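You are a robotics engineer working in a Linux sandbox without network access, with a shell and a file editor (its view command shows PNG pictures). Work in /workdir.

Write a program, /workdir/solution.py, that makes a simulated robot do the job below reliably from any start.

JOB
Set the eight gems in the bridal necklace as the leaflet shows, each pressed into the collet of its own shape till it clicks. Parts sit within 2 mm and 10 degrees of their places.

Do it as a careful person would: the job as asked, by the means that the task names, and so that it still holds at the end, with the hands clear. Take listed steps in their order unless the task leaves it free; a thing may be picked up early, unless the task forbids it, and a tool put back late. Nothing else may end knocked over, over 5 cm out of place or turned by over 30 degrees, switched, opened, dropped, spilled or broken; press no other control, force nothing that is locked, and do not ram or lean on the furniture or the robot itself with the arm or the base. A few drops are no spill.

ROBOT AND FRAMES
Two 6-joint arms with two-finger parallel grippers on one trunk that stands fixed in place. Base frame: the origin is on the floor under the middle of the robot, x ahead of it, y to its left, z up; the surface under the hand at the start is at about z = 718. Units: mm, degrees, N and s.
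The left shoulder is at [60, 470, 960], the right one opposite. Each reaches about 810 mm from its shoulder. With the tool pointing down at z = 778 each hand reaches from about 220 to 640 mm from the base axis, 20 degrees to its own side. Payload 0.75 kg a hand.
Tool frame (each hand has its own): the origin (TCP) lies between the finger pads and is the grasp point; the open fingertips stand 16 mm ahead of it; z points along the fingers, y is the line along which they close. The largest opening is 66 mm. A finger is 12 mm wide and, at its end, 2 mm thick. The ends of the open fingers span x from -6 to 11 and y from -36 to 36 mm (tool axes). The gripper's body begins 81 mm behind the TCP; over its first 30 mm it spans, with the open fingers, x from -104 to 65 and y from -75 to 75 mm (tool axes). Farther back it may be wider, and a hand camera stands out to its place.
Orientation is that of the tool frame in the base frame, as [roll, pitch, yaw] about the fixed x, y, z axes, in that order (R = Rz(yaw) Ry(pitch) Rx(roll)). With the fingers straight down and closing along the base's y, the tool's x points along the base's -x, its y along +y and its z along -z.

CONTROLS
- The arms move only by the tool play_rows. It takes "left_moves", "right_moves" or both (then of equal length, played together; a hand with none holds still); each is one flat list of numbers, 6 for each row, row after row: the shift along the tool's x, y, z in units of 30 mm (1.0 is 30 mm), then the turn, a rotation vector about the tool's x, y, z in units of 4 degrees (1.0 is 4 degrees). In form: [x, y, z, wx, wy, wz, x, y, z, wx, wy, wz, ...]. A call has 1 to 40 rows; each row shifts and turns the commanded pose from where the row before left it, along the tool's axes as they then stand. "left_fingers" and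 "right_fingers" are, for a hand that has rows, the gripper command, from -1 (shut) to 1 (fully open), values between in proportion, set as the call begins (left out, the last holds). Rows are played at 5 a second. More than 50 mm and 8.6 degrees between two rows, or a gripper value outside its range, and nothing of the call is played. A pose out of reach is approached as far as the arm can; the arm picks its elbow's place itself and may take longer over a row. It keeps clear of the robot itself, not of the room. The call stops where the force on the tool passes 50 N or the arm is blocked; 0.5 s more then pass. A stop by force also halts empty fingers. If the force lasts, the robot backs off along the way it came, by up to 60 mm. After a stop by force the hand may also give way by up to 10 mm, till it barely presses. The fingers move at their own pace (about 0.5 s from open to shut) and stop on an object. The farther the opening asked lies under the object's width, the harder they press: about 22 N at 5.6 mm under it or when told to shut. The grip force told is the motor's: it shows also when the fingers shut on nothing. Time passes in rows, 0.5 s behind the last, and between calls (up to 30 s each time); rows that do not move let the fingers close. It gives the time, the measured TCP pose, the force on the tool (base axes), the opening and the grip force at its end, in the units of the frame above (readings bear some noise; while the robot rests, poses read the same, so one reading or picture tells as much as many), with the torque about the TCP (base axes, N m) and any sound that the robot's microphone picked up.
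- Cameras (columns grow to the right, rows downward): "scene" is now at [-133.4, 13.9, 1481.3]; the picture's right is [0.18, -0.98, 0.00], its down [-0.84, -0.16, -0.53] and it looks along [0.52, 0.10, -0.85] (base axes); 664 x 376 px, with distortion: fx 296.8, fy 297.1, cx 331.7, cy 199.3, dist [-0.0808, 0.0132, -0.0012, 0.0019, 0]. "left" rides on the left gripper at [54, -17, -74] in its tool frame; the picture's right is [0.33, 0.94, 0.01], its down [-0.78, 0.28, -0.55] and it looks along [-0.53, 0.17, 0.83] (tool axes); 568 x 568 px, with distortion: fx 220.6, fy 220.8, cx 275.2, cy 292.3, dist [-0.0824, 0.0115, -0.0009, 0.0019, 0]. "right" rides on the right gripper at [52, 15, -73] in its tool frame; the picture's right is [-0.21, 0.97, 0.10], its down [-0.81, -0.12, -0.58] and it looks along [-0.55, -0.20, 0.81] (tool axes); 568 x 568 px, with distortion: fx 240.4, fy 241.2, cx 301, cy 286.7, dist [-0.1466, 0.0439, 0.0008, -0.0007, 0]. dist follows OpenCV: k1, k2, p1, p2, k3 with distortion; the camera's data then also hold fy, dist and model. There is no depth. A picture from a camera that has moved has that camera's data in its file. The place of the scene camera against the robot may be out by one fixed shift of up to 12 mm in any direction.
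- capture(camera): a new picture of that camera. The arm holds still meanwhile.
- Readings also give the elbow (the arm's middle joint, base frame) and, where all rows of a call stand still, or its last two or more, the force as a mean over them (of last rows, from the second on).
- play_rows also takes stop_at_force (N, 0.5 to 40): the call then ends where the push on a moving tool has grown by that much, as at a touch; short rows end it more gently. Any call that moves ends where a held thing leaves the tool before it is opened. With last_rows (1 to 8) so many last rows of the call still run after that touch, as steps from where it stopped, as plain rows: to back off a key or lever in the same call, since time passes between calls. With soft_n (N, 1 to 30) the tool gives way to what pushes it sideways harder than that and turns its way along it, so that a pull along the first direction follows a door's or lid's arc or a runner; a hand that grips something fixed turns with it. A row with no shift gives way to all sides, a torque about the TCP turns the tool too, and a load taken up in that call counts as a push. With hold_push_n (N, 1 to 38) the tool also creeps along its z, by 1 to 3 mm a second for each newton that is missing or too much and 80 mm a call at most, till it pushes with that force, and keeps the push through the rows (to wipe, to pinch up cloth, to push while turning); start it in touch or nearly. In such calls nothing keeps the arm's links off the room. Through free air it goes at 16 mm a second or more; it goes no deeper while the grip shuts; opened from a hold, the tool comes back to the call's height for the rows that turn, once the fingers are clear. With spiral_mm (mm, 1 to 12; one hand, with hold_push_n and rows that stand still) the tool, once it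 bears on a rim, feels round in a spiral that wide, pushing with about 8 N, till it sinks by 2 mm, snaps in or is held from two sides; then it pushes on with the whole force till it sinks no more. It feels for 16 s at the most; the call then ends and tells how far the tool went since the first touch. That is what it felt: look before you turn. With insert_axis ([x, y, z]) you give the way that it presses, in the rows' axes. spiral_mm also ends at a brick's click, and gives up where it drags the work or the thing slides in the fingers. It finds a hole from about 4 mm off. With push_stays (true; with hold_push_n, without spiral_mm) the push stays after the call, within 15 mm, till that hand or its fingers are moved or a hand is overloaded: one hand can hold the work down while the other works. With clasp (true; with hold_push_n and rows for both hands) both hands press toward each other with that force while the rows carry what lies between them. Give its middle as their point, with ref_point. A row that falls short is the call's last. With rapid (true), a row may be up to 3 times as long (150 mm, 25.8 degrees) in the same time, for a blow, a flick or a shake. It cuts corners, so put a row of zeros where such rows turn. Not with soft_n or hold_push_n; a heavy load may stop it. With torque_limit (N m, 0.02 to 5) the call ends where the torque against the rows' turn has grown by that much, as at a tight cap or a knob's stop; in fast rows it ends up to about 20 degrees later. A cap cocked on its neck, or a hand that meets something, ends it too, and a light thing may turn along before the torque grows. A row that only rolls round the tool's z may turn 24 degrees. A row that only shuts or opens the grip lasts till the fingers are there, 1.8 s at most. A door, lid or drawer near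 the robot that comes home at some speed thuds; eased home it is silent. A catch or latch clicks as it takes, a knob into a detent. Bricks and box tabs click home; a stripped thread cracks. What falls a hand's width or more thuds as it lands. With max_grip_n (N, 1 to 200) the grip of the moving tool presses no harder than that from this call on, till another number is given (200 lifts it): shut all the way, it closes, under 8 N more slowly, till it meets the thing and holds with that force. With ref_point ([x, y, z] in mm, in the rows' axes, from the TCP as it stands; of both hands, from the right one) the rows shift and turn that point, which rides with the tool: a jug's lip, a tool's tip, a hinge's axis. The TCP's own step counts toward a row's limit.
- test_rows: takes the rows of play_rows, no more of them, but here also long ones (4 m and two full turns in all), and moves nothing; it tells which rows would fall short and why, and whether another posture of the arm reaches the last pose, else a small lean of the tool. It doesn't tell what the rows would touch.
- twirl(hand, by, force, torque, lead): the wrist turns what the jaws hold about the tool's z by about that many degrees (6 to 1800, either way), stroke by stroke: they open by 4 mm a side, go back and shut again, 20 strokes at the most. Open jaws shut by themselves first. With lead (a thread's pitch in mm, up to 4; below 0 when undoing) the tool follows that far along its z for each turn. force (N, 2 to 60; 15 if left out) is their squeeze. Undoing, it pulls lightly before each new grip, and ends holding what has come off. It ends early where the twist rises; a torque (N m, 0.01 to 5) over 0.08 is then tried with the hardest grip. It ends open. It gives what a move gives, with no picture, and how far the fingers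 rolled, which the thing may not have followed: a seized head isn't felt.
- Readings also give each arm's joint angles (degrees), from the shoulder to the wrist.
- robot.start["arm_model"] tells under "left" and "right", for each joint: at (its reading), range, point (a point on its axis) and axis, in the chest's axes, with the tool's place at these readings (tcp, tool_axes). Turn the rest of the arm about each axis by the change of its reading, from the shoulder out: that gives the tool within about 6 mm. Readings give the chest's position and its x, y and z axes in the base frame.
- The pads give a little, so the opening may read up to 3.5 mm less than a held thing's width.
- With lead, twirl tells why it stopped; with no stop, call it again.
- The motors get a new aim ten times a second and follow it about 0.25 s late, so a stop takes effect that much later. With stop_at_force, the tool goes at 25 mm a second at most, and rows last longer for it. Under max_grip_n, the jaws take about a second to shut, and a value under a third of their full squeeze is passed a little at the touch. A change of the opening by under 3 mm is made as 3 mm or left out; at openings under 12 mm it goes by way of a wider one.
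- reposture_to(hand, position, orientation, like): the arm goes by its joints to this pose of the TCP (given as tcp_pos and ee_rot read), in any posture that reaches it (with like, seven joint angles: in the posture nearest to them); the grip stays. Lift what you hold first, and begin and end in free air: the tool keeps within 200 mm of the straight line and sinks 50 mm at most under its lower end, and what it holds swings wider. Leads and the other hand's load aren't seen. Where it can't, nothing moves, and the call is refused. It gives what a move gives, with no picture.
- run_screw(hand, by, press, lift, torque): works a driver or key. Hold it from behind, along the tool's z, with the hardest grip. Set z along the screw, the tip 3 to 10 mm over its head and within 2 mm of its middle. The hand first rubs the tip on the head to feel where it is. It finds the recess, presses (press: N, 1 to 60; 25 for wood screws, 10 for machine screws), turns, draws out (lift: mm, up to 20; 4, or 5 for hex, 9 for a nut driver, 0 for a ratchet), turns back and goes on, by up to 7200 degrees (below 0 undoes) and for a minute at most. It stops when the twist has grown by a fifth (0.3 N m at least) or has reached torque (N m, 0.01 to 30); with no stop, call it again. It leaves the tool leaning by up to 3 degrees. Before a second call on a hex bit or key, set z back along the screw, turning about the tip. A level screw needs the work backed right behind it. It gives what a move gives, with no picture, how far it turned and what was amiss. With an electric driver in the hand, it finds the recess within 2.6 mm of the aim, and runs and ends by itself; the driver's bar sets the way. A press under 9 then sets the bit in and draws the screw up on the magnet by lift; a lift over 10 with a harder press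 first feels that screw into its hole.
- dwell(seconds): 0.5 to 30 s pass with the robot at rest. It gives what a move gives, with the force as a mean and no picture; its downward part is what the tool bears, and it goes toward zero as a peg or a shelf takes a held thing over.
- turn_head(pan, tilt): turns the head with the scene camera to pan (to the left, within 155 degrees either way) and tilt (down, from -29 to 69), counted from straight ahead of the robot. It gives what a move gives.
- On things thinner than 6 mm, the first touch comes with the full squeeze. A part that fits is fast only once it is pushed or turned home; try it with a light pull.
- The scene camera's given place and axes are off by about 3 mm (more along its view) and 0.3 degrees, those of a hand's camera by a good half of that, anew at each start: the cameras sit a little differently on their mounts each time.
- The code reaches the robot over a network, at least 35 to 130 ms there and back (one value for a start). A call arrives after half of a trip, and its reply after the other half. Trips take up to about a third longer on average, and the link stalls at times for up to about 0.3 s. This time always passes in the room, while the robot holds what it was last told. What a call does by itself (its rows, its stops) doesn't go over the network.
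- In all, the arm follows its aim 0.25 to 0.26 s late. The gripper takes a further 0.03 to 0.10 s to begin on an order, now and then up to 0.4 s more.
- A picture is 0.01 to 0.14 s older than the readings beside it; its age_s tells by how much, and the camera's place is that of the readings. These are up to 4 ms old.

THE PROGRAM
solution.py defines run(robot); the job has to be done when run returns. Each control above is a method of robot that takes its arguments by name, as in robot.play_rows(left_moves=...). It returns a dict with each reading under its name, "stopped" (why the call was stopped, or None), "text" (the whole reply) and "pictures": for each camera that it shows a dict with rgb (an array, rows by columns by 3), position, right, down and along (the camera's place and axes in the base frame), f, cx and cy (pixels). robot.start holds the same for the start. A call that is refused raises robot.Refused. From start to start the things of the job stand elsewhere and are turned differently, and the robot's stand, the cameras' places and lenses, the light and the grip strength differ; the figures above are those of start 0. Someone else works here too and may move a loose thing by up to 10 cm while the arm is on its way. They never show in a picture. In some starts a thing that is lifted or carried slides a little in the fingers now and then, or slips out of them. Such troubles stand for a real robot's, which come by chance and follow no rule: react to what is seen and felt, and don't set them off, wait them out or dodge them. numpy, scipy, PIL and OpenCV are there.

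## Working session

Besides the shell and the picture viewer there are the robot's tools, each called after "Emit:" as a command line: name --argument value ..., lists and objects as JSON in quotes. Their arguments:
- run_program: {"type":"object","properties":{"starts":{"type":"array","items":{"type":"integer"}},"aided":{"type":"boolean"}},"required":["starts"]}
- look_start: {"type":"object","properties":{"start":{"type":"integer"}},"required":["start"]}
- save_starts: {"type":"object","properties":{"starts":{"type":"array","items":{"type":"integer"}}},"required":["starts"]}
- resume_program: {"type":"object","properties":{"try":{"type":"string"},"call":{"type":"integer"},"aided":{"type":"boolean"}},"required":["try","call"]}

Start 0 reads:
time: 0.0
left_tcp_pos: [324.4, 137.7, 1032.5]
left_ee_rot: [179.4, -0.6, 179.8]
left_force: [0.4, -0.5, 0.0]
left_wrist_torque: [-0.04, 0.0, -0.02]
left_finger_gap: 66.0
left_finger_force: 0.1
left_joint angles: [51.4, 13.5, 0.0, 77.6, 0.1, 89.8, 51.2]
left_elbow: [140.1, 370.0, 1237.9]
right_tcp_pos: [321.2, -145.4, 1004.6]
right_ee_rot: [-179.3, -0.5, -179.7]
right_force: [-0.8, 0.3, 0.1]
right_wrist_torque: [-0.06, -0.03, 0.0]
right_finger_gap: 66.0
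right_finger_force: 0.1
right_joint angles: [51.2, 12.3, 0.0, 84.6, 0.0, 84.0, 50.9]
right_elbow: [136.0, -375.1, 1240.0]
chest position: [0.0, -0.1, 960.0]
chest axes: [[1.0, 0.0, 0.0], [0.0, 1.0, 0.0], [0.0, 0.0, 1.0]]
head pan, tilt: [10.7, 58.3]
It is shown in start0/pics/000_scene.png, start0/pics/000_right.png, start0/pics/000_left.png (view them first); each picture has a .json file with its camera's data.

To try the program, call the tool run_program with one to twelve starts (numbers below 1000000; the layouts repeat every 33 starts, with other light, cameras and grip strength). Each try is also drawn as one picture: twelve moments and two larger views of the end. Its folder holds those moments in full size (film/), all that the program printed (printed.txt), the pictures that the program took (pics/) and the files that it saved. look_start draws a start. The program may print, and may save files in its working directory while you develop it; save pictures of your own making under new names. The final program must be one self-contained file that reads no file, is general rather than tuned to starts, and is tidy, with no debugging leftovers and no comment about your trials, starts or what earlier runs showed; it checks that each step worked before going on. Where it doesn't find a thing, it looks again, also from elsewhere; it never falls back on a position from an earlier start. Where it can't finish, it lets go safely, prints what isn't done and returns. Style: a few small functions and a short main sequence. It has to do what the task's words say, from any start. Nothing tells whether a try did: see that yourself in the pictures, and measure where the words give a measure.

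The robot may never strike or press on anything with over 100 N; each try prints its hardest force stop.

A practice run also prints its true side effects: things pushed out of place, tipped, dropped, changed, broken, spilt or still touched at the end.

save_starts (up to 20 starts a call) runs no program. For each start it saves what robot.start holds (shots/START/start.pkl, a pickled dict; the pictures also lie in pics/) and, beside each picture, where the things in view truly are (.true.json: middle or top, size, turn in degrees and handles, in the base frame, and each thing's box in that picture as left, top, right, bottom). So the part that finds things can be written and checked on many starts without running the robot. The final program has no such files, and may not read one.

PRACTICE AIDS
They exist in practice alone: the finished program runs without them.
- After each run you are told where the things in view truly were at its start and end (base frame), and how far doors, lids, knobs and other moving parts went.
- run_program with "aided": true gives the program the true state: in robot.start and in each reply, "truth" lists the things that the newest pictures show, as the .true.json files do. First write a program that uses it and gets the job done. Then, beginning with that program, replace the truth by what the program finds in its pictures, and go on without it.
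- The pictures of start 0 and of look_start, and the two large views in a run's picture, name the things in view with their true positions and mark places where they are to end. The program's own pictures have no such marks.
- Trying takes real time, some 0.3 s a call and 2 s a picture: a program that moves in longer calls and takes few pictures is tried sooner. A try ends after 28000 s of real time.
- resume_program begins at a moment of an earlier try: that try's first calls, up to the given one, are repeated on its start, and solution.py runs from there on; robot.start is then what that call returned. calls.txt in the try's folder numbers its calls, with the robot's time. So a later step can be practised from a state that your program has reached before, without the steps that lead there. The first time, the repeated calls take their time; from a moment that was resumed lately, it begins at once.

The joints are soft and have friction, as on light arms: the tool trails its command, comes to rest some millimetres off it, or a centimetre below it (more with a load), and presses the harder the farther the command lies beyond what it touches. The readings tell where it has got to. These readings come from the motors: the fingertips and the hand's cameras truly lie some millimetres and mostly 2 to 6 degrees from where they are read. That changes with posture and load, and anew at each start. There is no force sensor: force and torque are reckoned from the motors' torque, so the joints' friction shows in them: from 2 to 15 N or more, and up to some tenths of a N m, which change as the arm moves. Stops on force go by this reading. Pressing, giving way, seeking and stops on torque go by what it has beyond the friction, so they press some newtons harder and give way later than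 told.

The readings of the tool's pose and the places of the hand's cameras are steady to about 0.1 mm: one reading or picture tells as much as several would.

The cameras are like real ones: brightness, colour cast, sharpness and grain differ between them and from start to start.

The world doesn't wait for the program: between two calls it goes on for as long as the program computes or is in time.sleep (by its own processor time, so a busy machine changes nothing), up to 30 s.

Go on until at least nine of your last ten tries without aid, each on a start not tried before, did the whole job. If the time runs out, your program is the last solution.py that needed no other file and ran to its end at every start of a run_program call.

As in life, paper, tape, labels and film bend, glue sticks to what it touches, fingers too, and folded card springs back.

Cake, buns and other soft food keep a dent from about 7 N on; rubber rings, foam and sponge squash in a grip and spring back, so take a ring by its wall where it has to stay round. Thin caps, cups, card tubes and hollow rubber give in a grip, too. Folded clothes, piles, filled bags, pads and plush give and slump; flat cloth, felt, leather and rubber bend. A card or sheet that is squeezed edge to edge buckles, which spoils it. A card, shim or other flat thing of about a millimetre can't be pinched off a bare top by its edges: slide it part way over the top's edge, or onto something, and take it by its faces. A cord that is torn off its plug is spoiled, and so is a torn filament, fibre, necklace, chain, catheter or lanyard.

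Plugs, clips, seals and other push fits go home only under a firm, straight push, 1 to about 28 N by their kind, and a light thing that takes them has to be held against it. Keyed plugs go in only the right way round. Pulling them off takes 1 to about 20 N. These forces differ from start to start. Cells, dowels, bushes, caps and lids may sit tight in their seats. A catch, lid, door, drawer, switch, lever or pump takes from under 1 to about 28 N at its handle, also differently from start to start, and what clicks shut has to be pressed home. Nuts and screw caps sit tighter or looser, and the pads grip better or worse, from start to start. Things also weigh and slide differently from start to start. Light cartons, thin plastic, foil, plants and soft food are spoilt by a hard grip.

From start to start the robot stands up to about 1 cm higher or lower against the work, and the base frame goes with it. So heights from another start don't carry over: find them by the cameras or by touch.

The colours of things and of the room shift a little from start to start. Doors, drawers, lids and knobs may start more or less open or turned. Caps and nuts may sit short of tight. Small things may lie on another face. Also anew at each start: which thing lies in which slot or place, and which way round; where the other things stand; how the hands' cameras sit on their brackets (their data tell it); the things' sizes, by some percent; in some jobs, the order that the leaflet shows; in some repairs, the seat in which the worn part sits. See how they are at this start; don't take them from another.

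```bash
cd /workdir; ls -laR . | head -50; cat start0/pics/*.json; nproc; free -g; python3 -c "import cv2, scipy, numpy; print(cv2.__version__, scipy.__version__, numpy.__version__)"
```

```text
.:
total 16
drwxr-xr-x  4 agent agent 4096 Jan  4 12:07 .
drwxr-xr-x 22 root  root  4096 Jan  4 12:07 ..
drwxr-xr-x  2 agent agent 4096 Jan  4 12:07 pics
drwxr-xr-x  3 agent agent 4096 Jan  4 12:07 start0

./pics:
total 8
drwxr-xr-x 2 agent agent 4096 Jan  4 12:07 .
drwxr-xr-x 4 agent agent 4096 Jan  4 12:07 ..

./start0:
total 12
drwxr-xr-x 3 agent agent 4096 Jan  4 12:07 .
drwxr-xr-x 4 agent agent 4096 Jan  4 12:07 ..
drwxr-xr-x 2 agent agent 4096 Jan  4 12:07 pics

./start0/pics:
total 1180
drwxr-xr-x 2 agent agent   4096 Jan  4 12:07 .
drwxr-xr-x 3 agent agent   4096 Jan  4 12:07 ..
-rw-r--r-- 1 agent agent    274 Jan  1  1970 000_left.json
-rw-r--r-- 1 agent agent 388698 Jan  1  1970 000_left.png
-rw-r--r-- 1 agent agent    276 Jan  1  1970 000_right.json
-rw-r--r-- 1 agent agent 426836 Jan  1  1970 000_right.png
-rw-r--r-- 1 agent agent    274 Jan  1  1970 000_scene.json
-rw-r--r-- 1 agent agent 366000 Jan  1  1970 000_scene.png
{"position": [271.5, 119.4, 1106.0], "right": [-0.323, 0.9464, -0.001], "down": [0.7905, 0.2704, 0.5496], "along": [0.5204, 0.1767, -0.8354], "f": 220.6, "cx": 275.2, "cy": 292.3, "fy": 220.8, "dist": [-0.0824, 0.0115, -0.0009, 0.0019, 0], "model": "radial", "age_s": 0.046}{"position": [269.6, -130.9, 1078.8], "right": [0.2073, 0.9719, -0.1114], "down": [0.8144, -0.1083, 0.5701], "along": [0.542, -0.2089, -0.814], "f": 240.4, "cx": 301.0, "cy": 286.7, "fy": 241.2, "dist": [-0.1466, 0.0439, 0.0008, -0.0007, 0], "model": "radial", "age_s": 0.036}{"position": [-133.4, 13.9, 1481.3], "right": [0.185, -0.9827, 0.0], "down": [-0.8362, -0.1574, -0.5254],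 "along": [0.5163, 0.0972, -0.8509], "f": 296.8, "cx": 331.7, "cy": 199.3, "fy": 297.1, "dist": [-0.0808, 0.0132, -0.0012, 0.0019, 0], "model": "radial", "age_s": 0.045}2
               total        used        free      shared  buff/cache   available
Mem:               3           0           3           0           0           3
Swap:              0           0           0
4.12.0 1.16.1 2.3.5
```

View /workdir/start0/pics/000_scene.png

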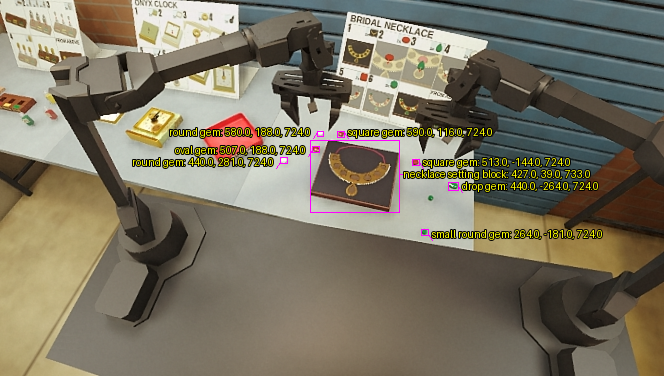

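View /workdir/start0/pics/000_right.png

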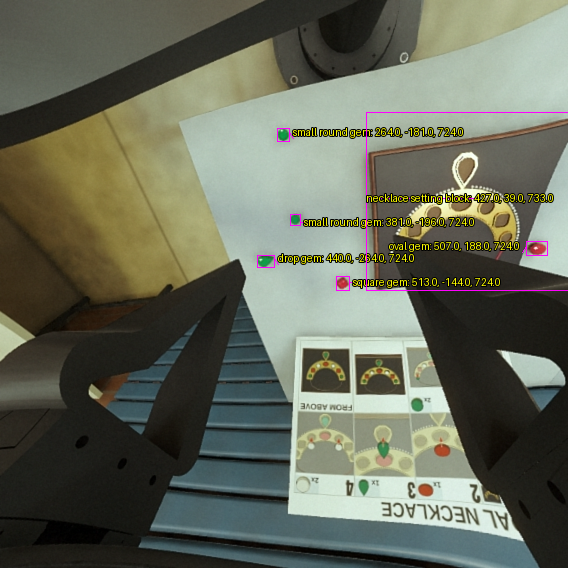

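View /workdir/start0/pics/000_left.png

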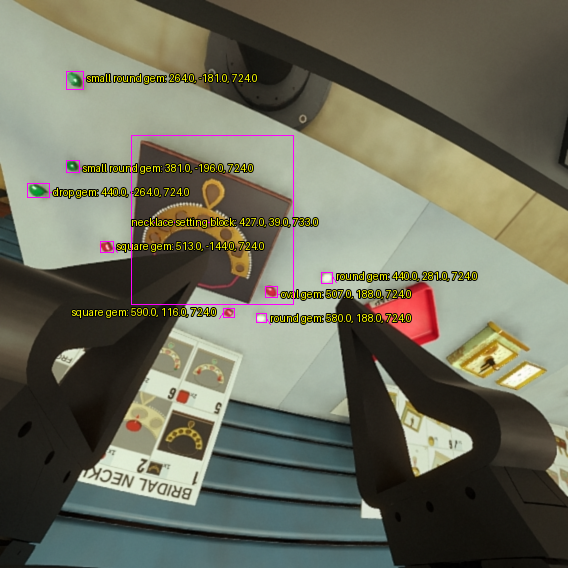

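Emit:
save_starts --starts '[0,1,2,3,4,5,6,7,8,9,10,11,12,13,14,15,16,17,18,19]'

```text
shots/0: start.pkl, pics/000_scene.true.json, pics/000_right.true.json, pics/000_left.true.json
shots/1: start.pkl, pics/000_scene.true.json, pics/000_right.true.json, pics/000_left.true.json
shots/2: start.pkl, pics/000_scene.true.json, pics/000_right.true.json, pics/000_left.true.json
shots/3: start.pkl, pics/000_scene.true.json, pics/000_right.true.json, pics/000_left.true.json
shots/4: start.pkl, pics/000_scene.true.json, pics/000_right.true.json, pics/000_left.true.json
shots/5: start.pkl, pics/000_scene.true.json, pics/000_right.true.json, pics/000_left.true.json
shots/6: start.pkl, pics/000_scene.true.json, pics/000_right.true.json, pics/000_left.true.json
shots/7: start.pkl, pics/000_scene.true.json, pics/000_right.true.json, pics/000_left.true.json
shots/8: start.pkl, pics/000_scene.true.json, pics/000_right.true.json, pics/000_left.true.json
shots/9: start.pkl, pics/000_scene.true.json, pics/000_right.true.json, pics/000_left.true.json
shots/10: start.pkl, pics/000_scene.true.json, pics/000_right.true.json, pics/000_left.true.json
shots/11: start.pkl, pics/000_scene.true.json, pics/000_right.true.json, pics/000_left.true.json
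shots/12: start.pkl, pics/000_scene.true.json, pics/000_right.true.json, pics/000_left.true.json
shots/13: start.pkl, pics/000_scene.true.json, pics/000_right.true.json, pics/000_left.true.json
shots/14: start.pkl, pics/000_scene.true.json, pics/000_right.true.json, pics/000_left.true.json
shots/15: start.pkl, pics/000_scene.true.json, pics/000_right.true.json, pics/000_left.true.json
shots/16: start.pkl, pics/000_scene.true.json, pics/000_right.true.json, pics/000_left.true.json
shots/17: start.pkl, pics/000_scene.true.json, pics/000_right.true.json, pics/000_left.true.json
shots/18: start.pkl, pics/000_scene.true.json, pics/000_right.true.json, pics/000_left.true.json
shots/19: start.pkl, pics/000_scene.true.json, pics/000_right.true.json, pics/000_left.true.json
```

Emit:
look_start --start 1

```text
time: 0.0
left_tcp_pos: [378.1, 174.9, 993.3]
left_ee_rot: [179.4, -0.7, 179.8]
left_force: [-0.4, -0.2, 0.1]
left_wrist_torque: [0.05, 0.05, -0.03]
left_finger_gap: 66.0
left_finger_force: 0.1
left_joint angles: [42.8, 16.0, 0.0, 81.5, 0.0, 83.5, 42.6]
left_elbow: [162.9, 375.1, 1232.2]
right_tcp_pos: [415.8, -248.7, 962.9]
right_ee_rot: [-179.4, -0.7, -179.8]
right_force: [0.0, 0.2, -0.5]
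right_wrist_torque: [0.01, 0.0, -0.02]
right_finger_gap: 66.0
right_finger_force: 0.0
right_joint angles: [32.0, 14.2, 0.0, 90.0, -0.1, 76.8, 31.8]
right_elbow: [172.0, -399.9, 1236.0]
chest position: [-0.0, -0.0, 960.0]
chest axes: [[1.0, 0.0, 0.0], [0.0, 1.0, 0.0], [0.0, 0.0, 1.0]]
head pan, tilt: [29.7, 55.2]
pictures: runs/002_start1/pics/000_scene.png, runs/002_start1/pics/000_right.png, runs/002_start1/pics/000_left.png
```

Emit:
save_starts --starts '[20,21,22,23,24,25,26,27,28,29,30,31,32]'

```text
shots/20: start.pkl, pics/000_scene.true.json, pics/000_right.true.json, pics/000_left.true.json
shots/21: start.pkl, pics/000_scene.true.json, pics/000_right.true.json, pics/000_left.true.json
shots/22: start.pkl, pics/000_scene.true.json, pics/000_right.true.json, pics/000_left.true.json
shots/23: start.pkl, pics/000_scene.true.json, pics/000_right.true.json, pics/000_left.true.json
shots/24: start.pkl, pics/000_scene.true.json, pics/000_right.true.json, pics/000_left.true.json
shots/25: start.pkl, pics/000_scene.true.json, pics/000_right.true.json, pics/000_left.true.json
shots/26: start.pkl, pics/000_scene.true.json, pics/000_right.true.json, pics/000_left.true.json
shots/27: start.pkl, pics/000_scene.true.json, pics/000_right.true.json, pics/000_left.true.json
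shots/28: start.pkl, pics/000_scene.true.json, pics/000_right.true.json, pics/000_left.true.json
shots/29: start.pkl, pics/000_scene.true.json, pics/000_right.true.json, pics/000_left.true.json
shots/30: start.pkl, pics/000_scene.true.json, pics/000_right.true.json, pics/000_left.true.json
shots/31: start.pkl, pics/000_scene.true.json, pics/000_right.true.json, pics/000_left.true.json
shots/32: start.pkl, pics/000_scene.true.json, pics/000_right.true.json, pics/000_left.true.json
```

```bash
cd /workdir; ls -R shots/0; cat shots/0/pics/000_scene.true.json; echo; cat shots/0/pics/000_left.true.json; python3 -c "
import pickle
d=pickle.load(open('shots/0/start.pkl','rb'))
for k,v in d.items():
    if k!='pictures': print(k,':',v)
for k,v in d['pictures'].items():
    print(k,{a:(b if a!='rgb' else b.shape) for a,b in v.items()})
"
```

```text
shots/0:
pics
start.pkl

shots/0/pics:
000_left.json
000_left.png
000_left.true.json
000_right.json
000_right.png
000_right.true.json
000_scene.json
000_scene.png
000_scene.true.json
{"time_s": 0.0, "things": [{"name": "oval gem", "centre": [507.0, 188.0, 724.0], "size": [28.0, 20.0, 12.0], "yaw": 64.0, "tilt": 0, "foot_top_z": [718.0, 730.0], "box": [312, 146, 319, 152]}, {"name": "drop gem", "centre": [440.0, -264.0, 724.0], "size": [21.0, 30.0, 12.0], "yaw": 7.0, "tilt": 0, "foot_top_z": [718.0, 730.0], "box": [448, 182, 458, 190]}, {"name": "round gem", "centre": [440.0, 281.0, 724.0], "size": [20.0, 20.0, 12.0], "yaw": -122.0, "tilt": 0, "foot_top_z": [718.0, 730.0], "box": [280, 157, 287, 163]}, {"name": "round gem", "centre": [580.0, 188.0, 724.0], "size": [20.0, 20.0, 12.0], "yaw": 172.0, "tilt": 0, "foot_top_z": [718.0, 730.0], "box": [317, 131, 323, 136]}, {"name": "square gem", "centre": [513.0, -144.0, 724.0], "size": [18.0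, 18.0, 12.0], "yaw": -154.0, "tilt": 0, "foot_top_z": [718.0, 730.0], "box": [412, 159, 419, 165]}, {"name": "square gem", "centre": [590.0, 116.0, 724.0], "size": [18.0, 18.0, 12.0], "yaw": 71.0, "tilt": 0, "foot_top_z": [718.0, 730.0], "box": [337, 131, 344, 137]}, {"name": "small round gem", "centre": [381.0, -196.0, 724.0], "size": [15.0, 15.0, 12.0], "yaw": -145.0, "tilt": 0, "foot_top_z": [718.0, 730.0]}, {"name": "small round gem", "centre": [264.0, -181.0, 724.0], "size": [15.0, 15.0, 12.0], "yaw": -171.0, "tilt": 0, "foot_top_z": [718.0, 730.0], "box": [421, 229, 428, 235]}, {"name": "necklace setting block", "centre": [427.0, 39.0, 733.0], "size": [242.0, 218.0, 30.0], "yaw": -93.0, "tilt": 0, "foot_top_z": [718.0, 749.0], "box": [310, 140, 399, 212]}]}
{"time_s": 0.0, "things": [{"name": "oval gem", "centre": [507.0, 188.0, 724.0], "size": [28.0, 20.0, 12.0], "yaw": 64.0, "tilt": 0, "foot_top_z": [718.0, 730.0], "box": [265, 286, 277, 297]}, {"name": "drop gem", "centre": [440.0, -264.0, 724.0], "size": [21.0, 30.0, 12.0], "yaw": 7.0, "tilt": 0, "foot_top_z": [718.0, 730.0], "box": [27, 183, 49, 197]}, {"name": "round gem", "centre": [440.0, 281.0, 724.0], "size": [20.0, 20.0, 12.0], "yaw": -122.0, "tilt": 0, "foot_top_z": [718.0, 730.0], "box": [321, 272, 332, 283]}, {"name": "round gem", "centre": [580.0, 188.0, 724.0], "size": [20.0, 20.0, 12.0], "yaw": 172.0, "tilt": 0, "foot_top_z": [718.0, 730.0], "box": [256, 313, 266, 322]}, {"name": "square gem", "centre": [513.0, -144.0, 724.0], "size": [18.0, 18.0, 12.0], "yaw": -154.0, "tilt": 0, "foot_top_z": [718.0, 730.0], "box": [100, 241, 113, 252]}, {"name": "square gem", "centre": [590.0, 116.0, 724.0], "size": [18.0, 18.0, 12.0], "yaw": 71.0, "tilt": 0, "foot_top_z": [718.0, 730.0], "box": [223, 308, 234,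 317]}, {"name": "small round gem", "centre": [381.0, -196.0, 724.0], "size": [15.0, 15.0, 12.0], "yaw": -145.0, "tilt": 0, "foot_top_z": [718.0, 730.0], "box": [66, 160, 79, 172]}, {"name": "small round gem", "centre": [264.0, -181.0, 724.0], "size": [15.0, 15.0, 12.0], "yaw": -171.0, "tilt": 0, "foot_top_z": [718.0, 730.0], "box": [66, 71, 83, 89]}, {"name": "necklace setting block", "centre": [427.0, 39.0, 733.0], "size": [242.0, 218.0, 30.0], "yaw": -93.0, "tilt": 0, "foot_top_z": [718.0, 749.0], "box": [131, 135, 293, 304]}]}stopped : None
text : time: 0.0
left_tcp_pos: [324.4, 137.7, 1032.5]
left_ee_rot: [179.4, -0.6, 179.8]
left_force: [0.4, -0.5, 0.0]
left_wrist_torque: [-0.04, 0.0, -0.02]
left_finger_gap: 66.0
left_finger_force: 0.1
left_joint angles: [51.4, 13.5, 0.0, 77.6, 0.1, 89.8, 51.2]
left_elbow: [140.1, 370.0, 1237.9]
right_tcp_pos: [321.2, -145.4, 1004.6]
right_ee_rot: [-179.3, -0.5, -179.7]
right_force: [-0.8, 0.3, 0.1]
right_wrist_torque: [-0.06, -0.03, 0.0]
right_finger_gap: 66.0
right_finger_force: 0.1
right_joint angles: [51.2, 12.3, 0.0, 84.6, 0.0, 84.0, 50.9]
right_elbow: [136.0, -375.1, 1240.0]
chest position: [0.0, -0.1, 960.0]
chest axes: [[1.0, 0.0, 0.0], [0.0, 1.0, 0.0], [0.0, 0.0, 1.0]]
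head pan, tilt: [10.7, 58.3]
time : 0.0
left_tcp_pos : [324.4, 137.7, 1032.5]
left_ee_rot : [179.4, -0.6, 179.8]
left_force : [0.4, -0.5, 0.0]
left_wrist_torque : [-0.04, 0.0, -0.02]
left_finger_gap : 66.0
left_finger_force : 0.1
left_joint angles : [51.4, 13.5, 0.0, 77.6, 0.1, 89.8, 51.2]
left_elbow : [140.1, 370.0, 1237.9]
right_tcp_pos : [321.2, -145.4, 1004.6]
right_ee_rot : [-179.3, -0.5, -179.7]
right_force : [-0.8, 0.3, 0.1]
right_wrist_torque : [-0.06, -0.03, 0.0]
right_finger_gap : 66.0
right_finger_force : 0.1
right_joint angles : [51.2, 12.3, 0.0, 84.6, 0.0, 84.0, 50.9]
right_elbow : [136.0, -375.1, 1240.0]
chest position : [0.0, -0.1, 960.0]
chest axes : [[1.0, 0.0, 0.0], [0.0, 1.0, 0.0], [0.0, 0.0, 1.0]]
head pan, tilt : [10.7, 58.3]
arm_model : {'left': {'at': [51.44, 13.49, 0.01, 77.59, 0.13, 89.8, 51.17], 'range': [[-175.0, 175.0], [-104.0, 70.0], [0.0, 0.0], [2.0, 178.0], [-175.0, 175.0], [-105.0, 126.0], [-175.0, 175.0]], 'point': [[60.0, 470.0, -48.1], [60.0, 470.0, 0.0], [60.0, 470.0, 0.0], [139.7, 370.0, 277.8], [264.4, 213.6, 274.0], [326.7, 135.4, 272.1], [325.5, 136.5, 167.4]], 'axis': [[0.0, 0.0, -1.0], [0.782, 0.6233, 0.0], [0.0, 0.0, 0.0], [0.782, 0.6233, 0.0], [-0.6232, 0.7818, 0.019], [0.7819, 0.6234, -0.0023], [0.0114, -0.0106, 0.9999]], 'slides': [False, False, False, False, False, False, False], 'tcp': [324.5, 137.6, 72.4], 'tool_axes': [[-0.9999, 0.0039, 0.0107], [0.004, 0.9999, 0.0106], [-0.0106, 0.0106, -0.9999]]}, 'right': {'at': [51.19, 12.28, 0.0, 84.64, -0.02, 84.0, 50.86], 'range': [[-175.0, 175.0], [-104.0, 70.0], [0.0, 0.0], [2.0, 178.0], [-175.0, 175.0], [-105.0, 126.0], [-175.0, 175.0]], 'point': [[60.0, -470.0, -48.0], [60.0, -470.0, 0.0], [60.0, -470.0, 0.0], [136.5, -375.0, 280.5], [260.9, -220.3, 256.4], [323.1, -142.9, 244.4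], [322.1, -144.2, 139.6]], 'axis': [[0.0, 0.0, 1.0], [-0.7792, 0.6268, 0.0], [0.0, 0.0, 0.0], [-0.7792, 0.6268, 0.0], [0.6222, 0.7735, -0.1204], [-0.7792, 0.6268, -0.0003], [-0.0098, -0.0127, -0.9999]], 'slides': [False, False, False, False, False, False, False], 'tcp': [321.2, -145.4, 44.6], 'tool_axes': [[-0.9999, -0.0049, 0.0091], [-0.005, 0.9999, -0.0126], [-0.009, -0.0127, -0.9999]]}}
scene {'position': array([-133.4,   13.9, 1481.3]), 'right': array([ 0.185 , -0.9827,  0.    ]), 'down': array([-0.8362, -0.1574, -0.5254]), 'along': array([ 0.5163,  0.0972, -0.8509]), 'f': 296.8, 'cx': 331.7, 'cy': 199.3, 'fy': 297.1, 'dist': array([-0.0808,  0.0132, -0.0012,  0.0019,  0.    ]), 'model': 'radial', 'age_s': 0.045, 'rgb': (376, 664, 3)}
right {'position': array([ 269.6, -130.9, 1078.8]), 'right': array([ 0.2073,  0.9719, -0.1114]), 'down': array([ 0.8144, -0.1083,  0.5701]), 'along': array([ 0.542 , -0.2089, -0.814 ]), 'f': 240.4, 'cx': 301.0, 'cy': 286.7, 'fy': 241.2, 'dist': array([-0.1466,  0.0439,  0.0008, -0.0007,  0.    ]), 'model': 'radial', 'age_s': 0.036, 'rgb': (568, 568, 3)}
left {'position': array([ 271.5,  119.4, 1106. ]), 'right': array([-0.323 ,  0.9464, -0.001 ]), 'down': array([0.7905, 0.2704, 0.5496]), 'along': array([ 0.5204,  0.1767, -0.8354]), 'f': 220.6, 'cx': 275.2, 'cy': 292.3, 'fy': 220.8, 'dist': array([-0.0824,  0.0115, -0.0009,  0.0019,  0.    ]), 'model': 'radial', 'age_s': 0.046, 'rgb': (568, 568, 3)}
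```

View /workdir/runs/002_start1/pics/000_scene.png

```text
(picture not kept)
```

```bash
cd /workdir; cat > tab.py <<'E'
import json,glob,pickle
for s in range(33):
    th={}
    for c in ['scene','left','right']:
        for t in json.load(open(f'shots/{s}/pics/000_{c}.true.json'))['things']:
            th[(t['name'],tuple(t['centre']))]=t
    d=pickle.load(open(f'shots/{s}/start.pkl','rb'))
    print('==',s,d['left_tcp_pos'],d['right_tcp_pos'],d['head pan, tilt'])
    for k in sorted(th):
        t=th[k]; print('   ',t['name'],t['centre'],t['size'],t['yaw'],t['tilt'],t['foot_top_z'], [k for k in t if k not in ('name','centre','size','yaw','tilt','foot_top_z','box')])
E
python3 tab.py > tab.txt; head -130 tab.txt
```

```text
== 0 [324.4, 137.7, 1032.5] [321.2, -145.4, 1004.6] [10.7, 58.3]
    drop gem [440.0, -264.0, 724.0] [21.0, 30.0, 12.0] 7.0 0 [718.0, 730.0] []
    necklace setting block [427.0, 39.0, 733.0] [242.0, 218.0, 30.0] -93.0 0 [718.0, 749.0] []
    oval gem [507.0, 188.0, 724.0] [28.0, 20.0, 12.0] 64.0 0 [718.0, 730.0] []
    round gem [440.0, 281.0, 724.0] [20.0, 20.0, 12.0] -122.0 0 [718.0, 730.0] []
    round gem [580.0, 188.0, 724.0] [20.0, 20.0, 12.0] 172.0 0 [718.0, 730.0] []
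    small round gem [264.0, -181.0, 724.0] [15.0, 15.0, 12.0] -171.0 0 [718.0, 730.0] []
    small round gem [381.0, -196.0, 724.0] [15.0, 15.0, 12.0] -145.0 0 [718.0, 730.0] []
    square gem [513.0, -144.0, 724.0] [18.0, 18.0, 12.0] -154.0 0 [718.0, 730.0] []
    square gem [590.0, 116.0, 724.0] [18.0, 18.0, 12.0] 71.0 0 [718.0, 730.0] []
== 1 [378.1, 174.9, 993.3] [415.8, -248.7, 962.9] [29.7, 55.2]
    drop gem [440.0, 291.0, 725.0] [23.0, 33.0, 13.0] 79.0 0 [719.0, 732.0] []
    leaflet [738.0, 76.0, 856.0] [433.0, 199.0, 274.0] -80.0 0 [719.0, 993.0] []
    necklace setting block [481.0, 130.0, 735.0] [261.0, 235.0, 33.0] -79.0 0 [719.0, 752.0] []
    oval gem [418.0, -203.0, 725.0] [31.0, 22.0, 13.0] -85.0 0 [719.0, 732.0] []
    round gem [324.0, 117.0, 725.0] [21.0, 21.0, 13.0] 157.0 0 [719.0, 732.0] []
    round gem [519.0, -171.0, 725.0] [21.0, 21.0, 13.0] 0.0 0 [719.0, 732.0] []
    small round gem [468.0, 351.0, 725.0] [17.0, 17.0, 13.0] -26.0 0 [719.0, 732.0] []
    square gem [421.0, -64.0, 725.0] [20.0, 20.0, 13.0] -89.0 0 [719.0, 732.0] []
    square gem [452.0, 442.0, 725.0] [20.0, 20.0, 13.0] -142.0 0 [719.0, 732.0] []
== 2 [350.2, 37.0, 1008.1] [438.2, -339.2, 967.5] [-0.2, 50.6]
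    drop gem [306.0, 126.0, 725.0] [20.0, 29.0, 12.0] -65.0 0 [719.0, 730.0] []
    leaflet [741.0, -117.0, 855.0] [431.0, 197.0, 272.0] -86.0 0 [719.0, 991.0] []
    necklace setting block [364.0, -81.0, 733.0] [234.0, 211.0, 29.0] -87.0 0 [719.0, 748.0] []
    oval gem [426.0, -324.0, 725.0] [28.0, 20.0, 12.0] 20.0 0 [719.0, 730.0] []
    round gem [419.0, -380.0, 725.0] [19.0, 19.0, 12.0] -84.0 0 [719.0, 730.0] []
    round gem [550.0, -156.0, 725.0] [19.0, 19.0, 12.0] -164.0 0 [719.0, 730.0] []
    scrap tray [453.0, 359.0, 733.0] [162.0, 162.0, 28.0] -91.0 0 [719.0, 747.0] []
    small round gem [267.0, 76.0, 725.0] [15.0, 15.0, 12.0] 88.0 0 [719.0, 730.0] []
    small round gem [395.0, 166.0, 725.0] [15.0, 15.0, 12.0] 175.0 0 [719.0, 730.0] []
    square gem [451.0, 72.0, 725.0] [18.0, 18.0, 12.0] -131.0 0 [719.0, 730.0] []
    square gem [500.0, 12.0, 725.0] [18.0, 18.0, 12.0] 45.0 0 [719.0, 730.0] []Traceback (most recent call last):
  File "/workdir/tab.py", line 8, in <module>
    print('==',s,d['left_tcp_pos'],d['right_tcp_pos'],d['head pan, tilt'])
                                                      ~^^^^^^^^^^^^^^^^^^
KeyError: 'head pan, tilt'
```

```bash
cd /workdir; python3 -c "
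from PIL import Image
ims=[Image.open(f'shots/{s}/pics/000_scene.png') for s in range(2,14)]
W=Image.new('RGB',(664*3,376*4))
for i,im in enumerate(ims): W.paste(im,((i%3)*664,(i//3)*376))
W.save('pics/m1.png')
"
```

```text
(no output)
```

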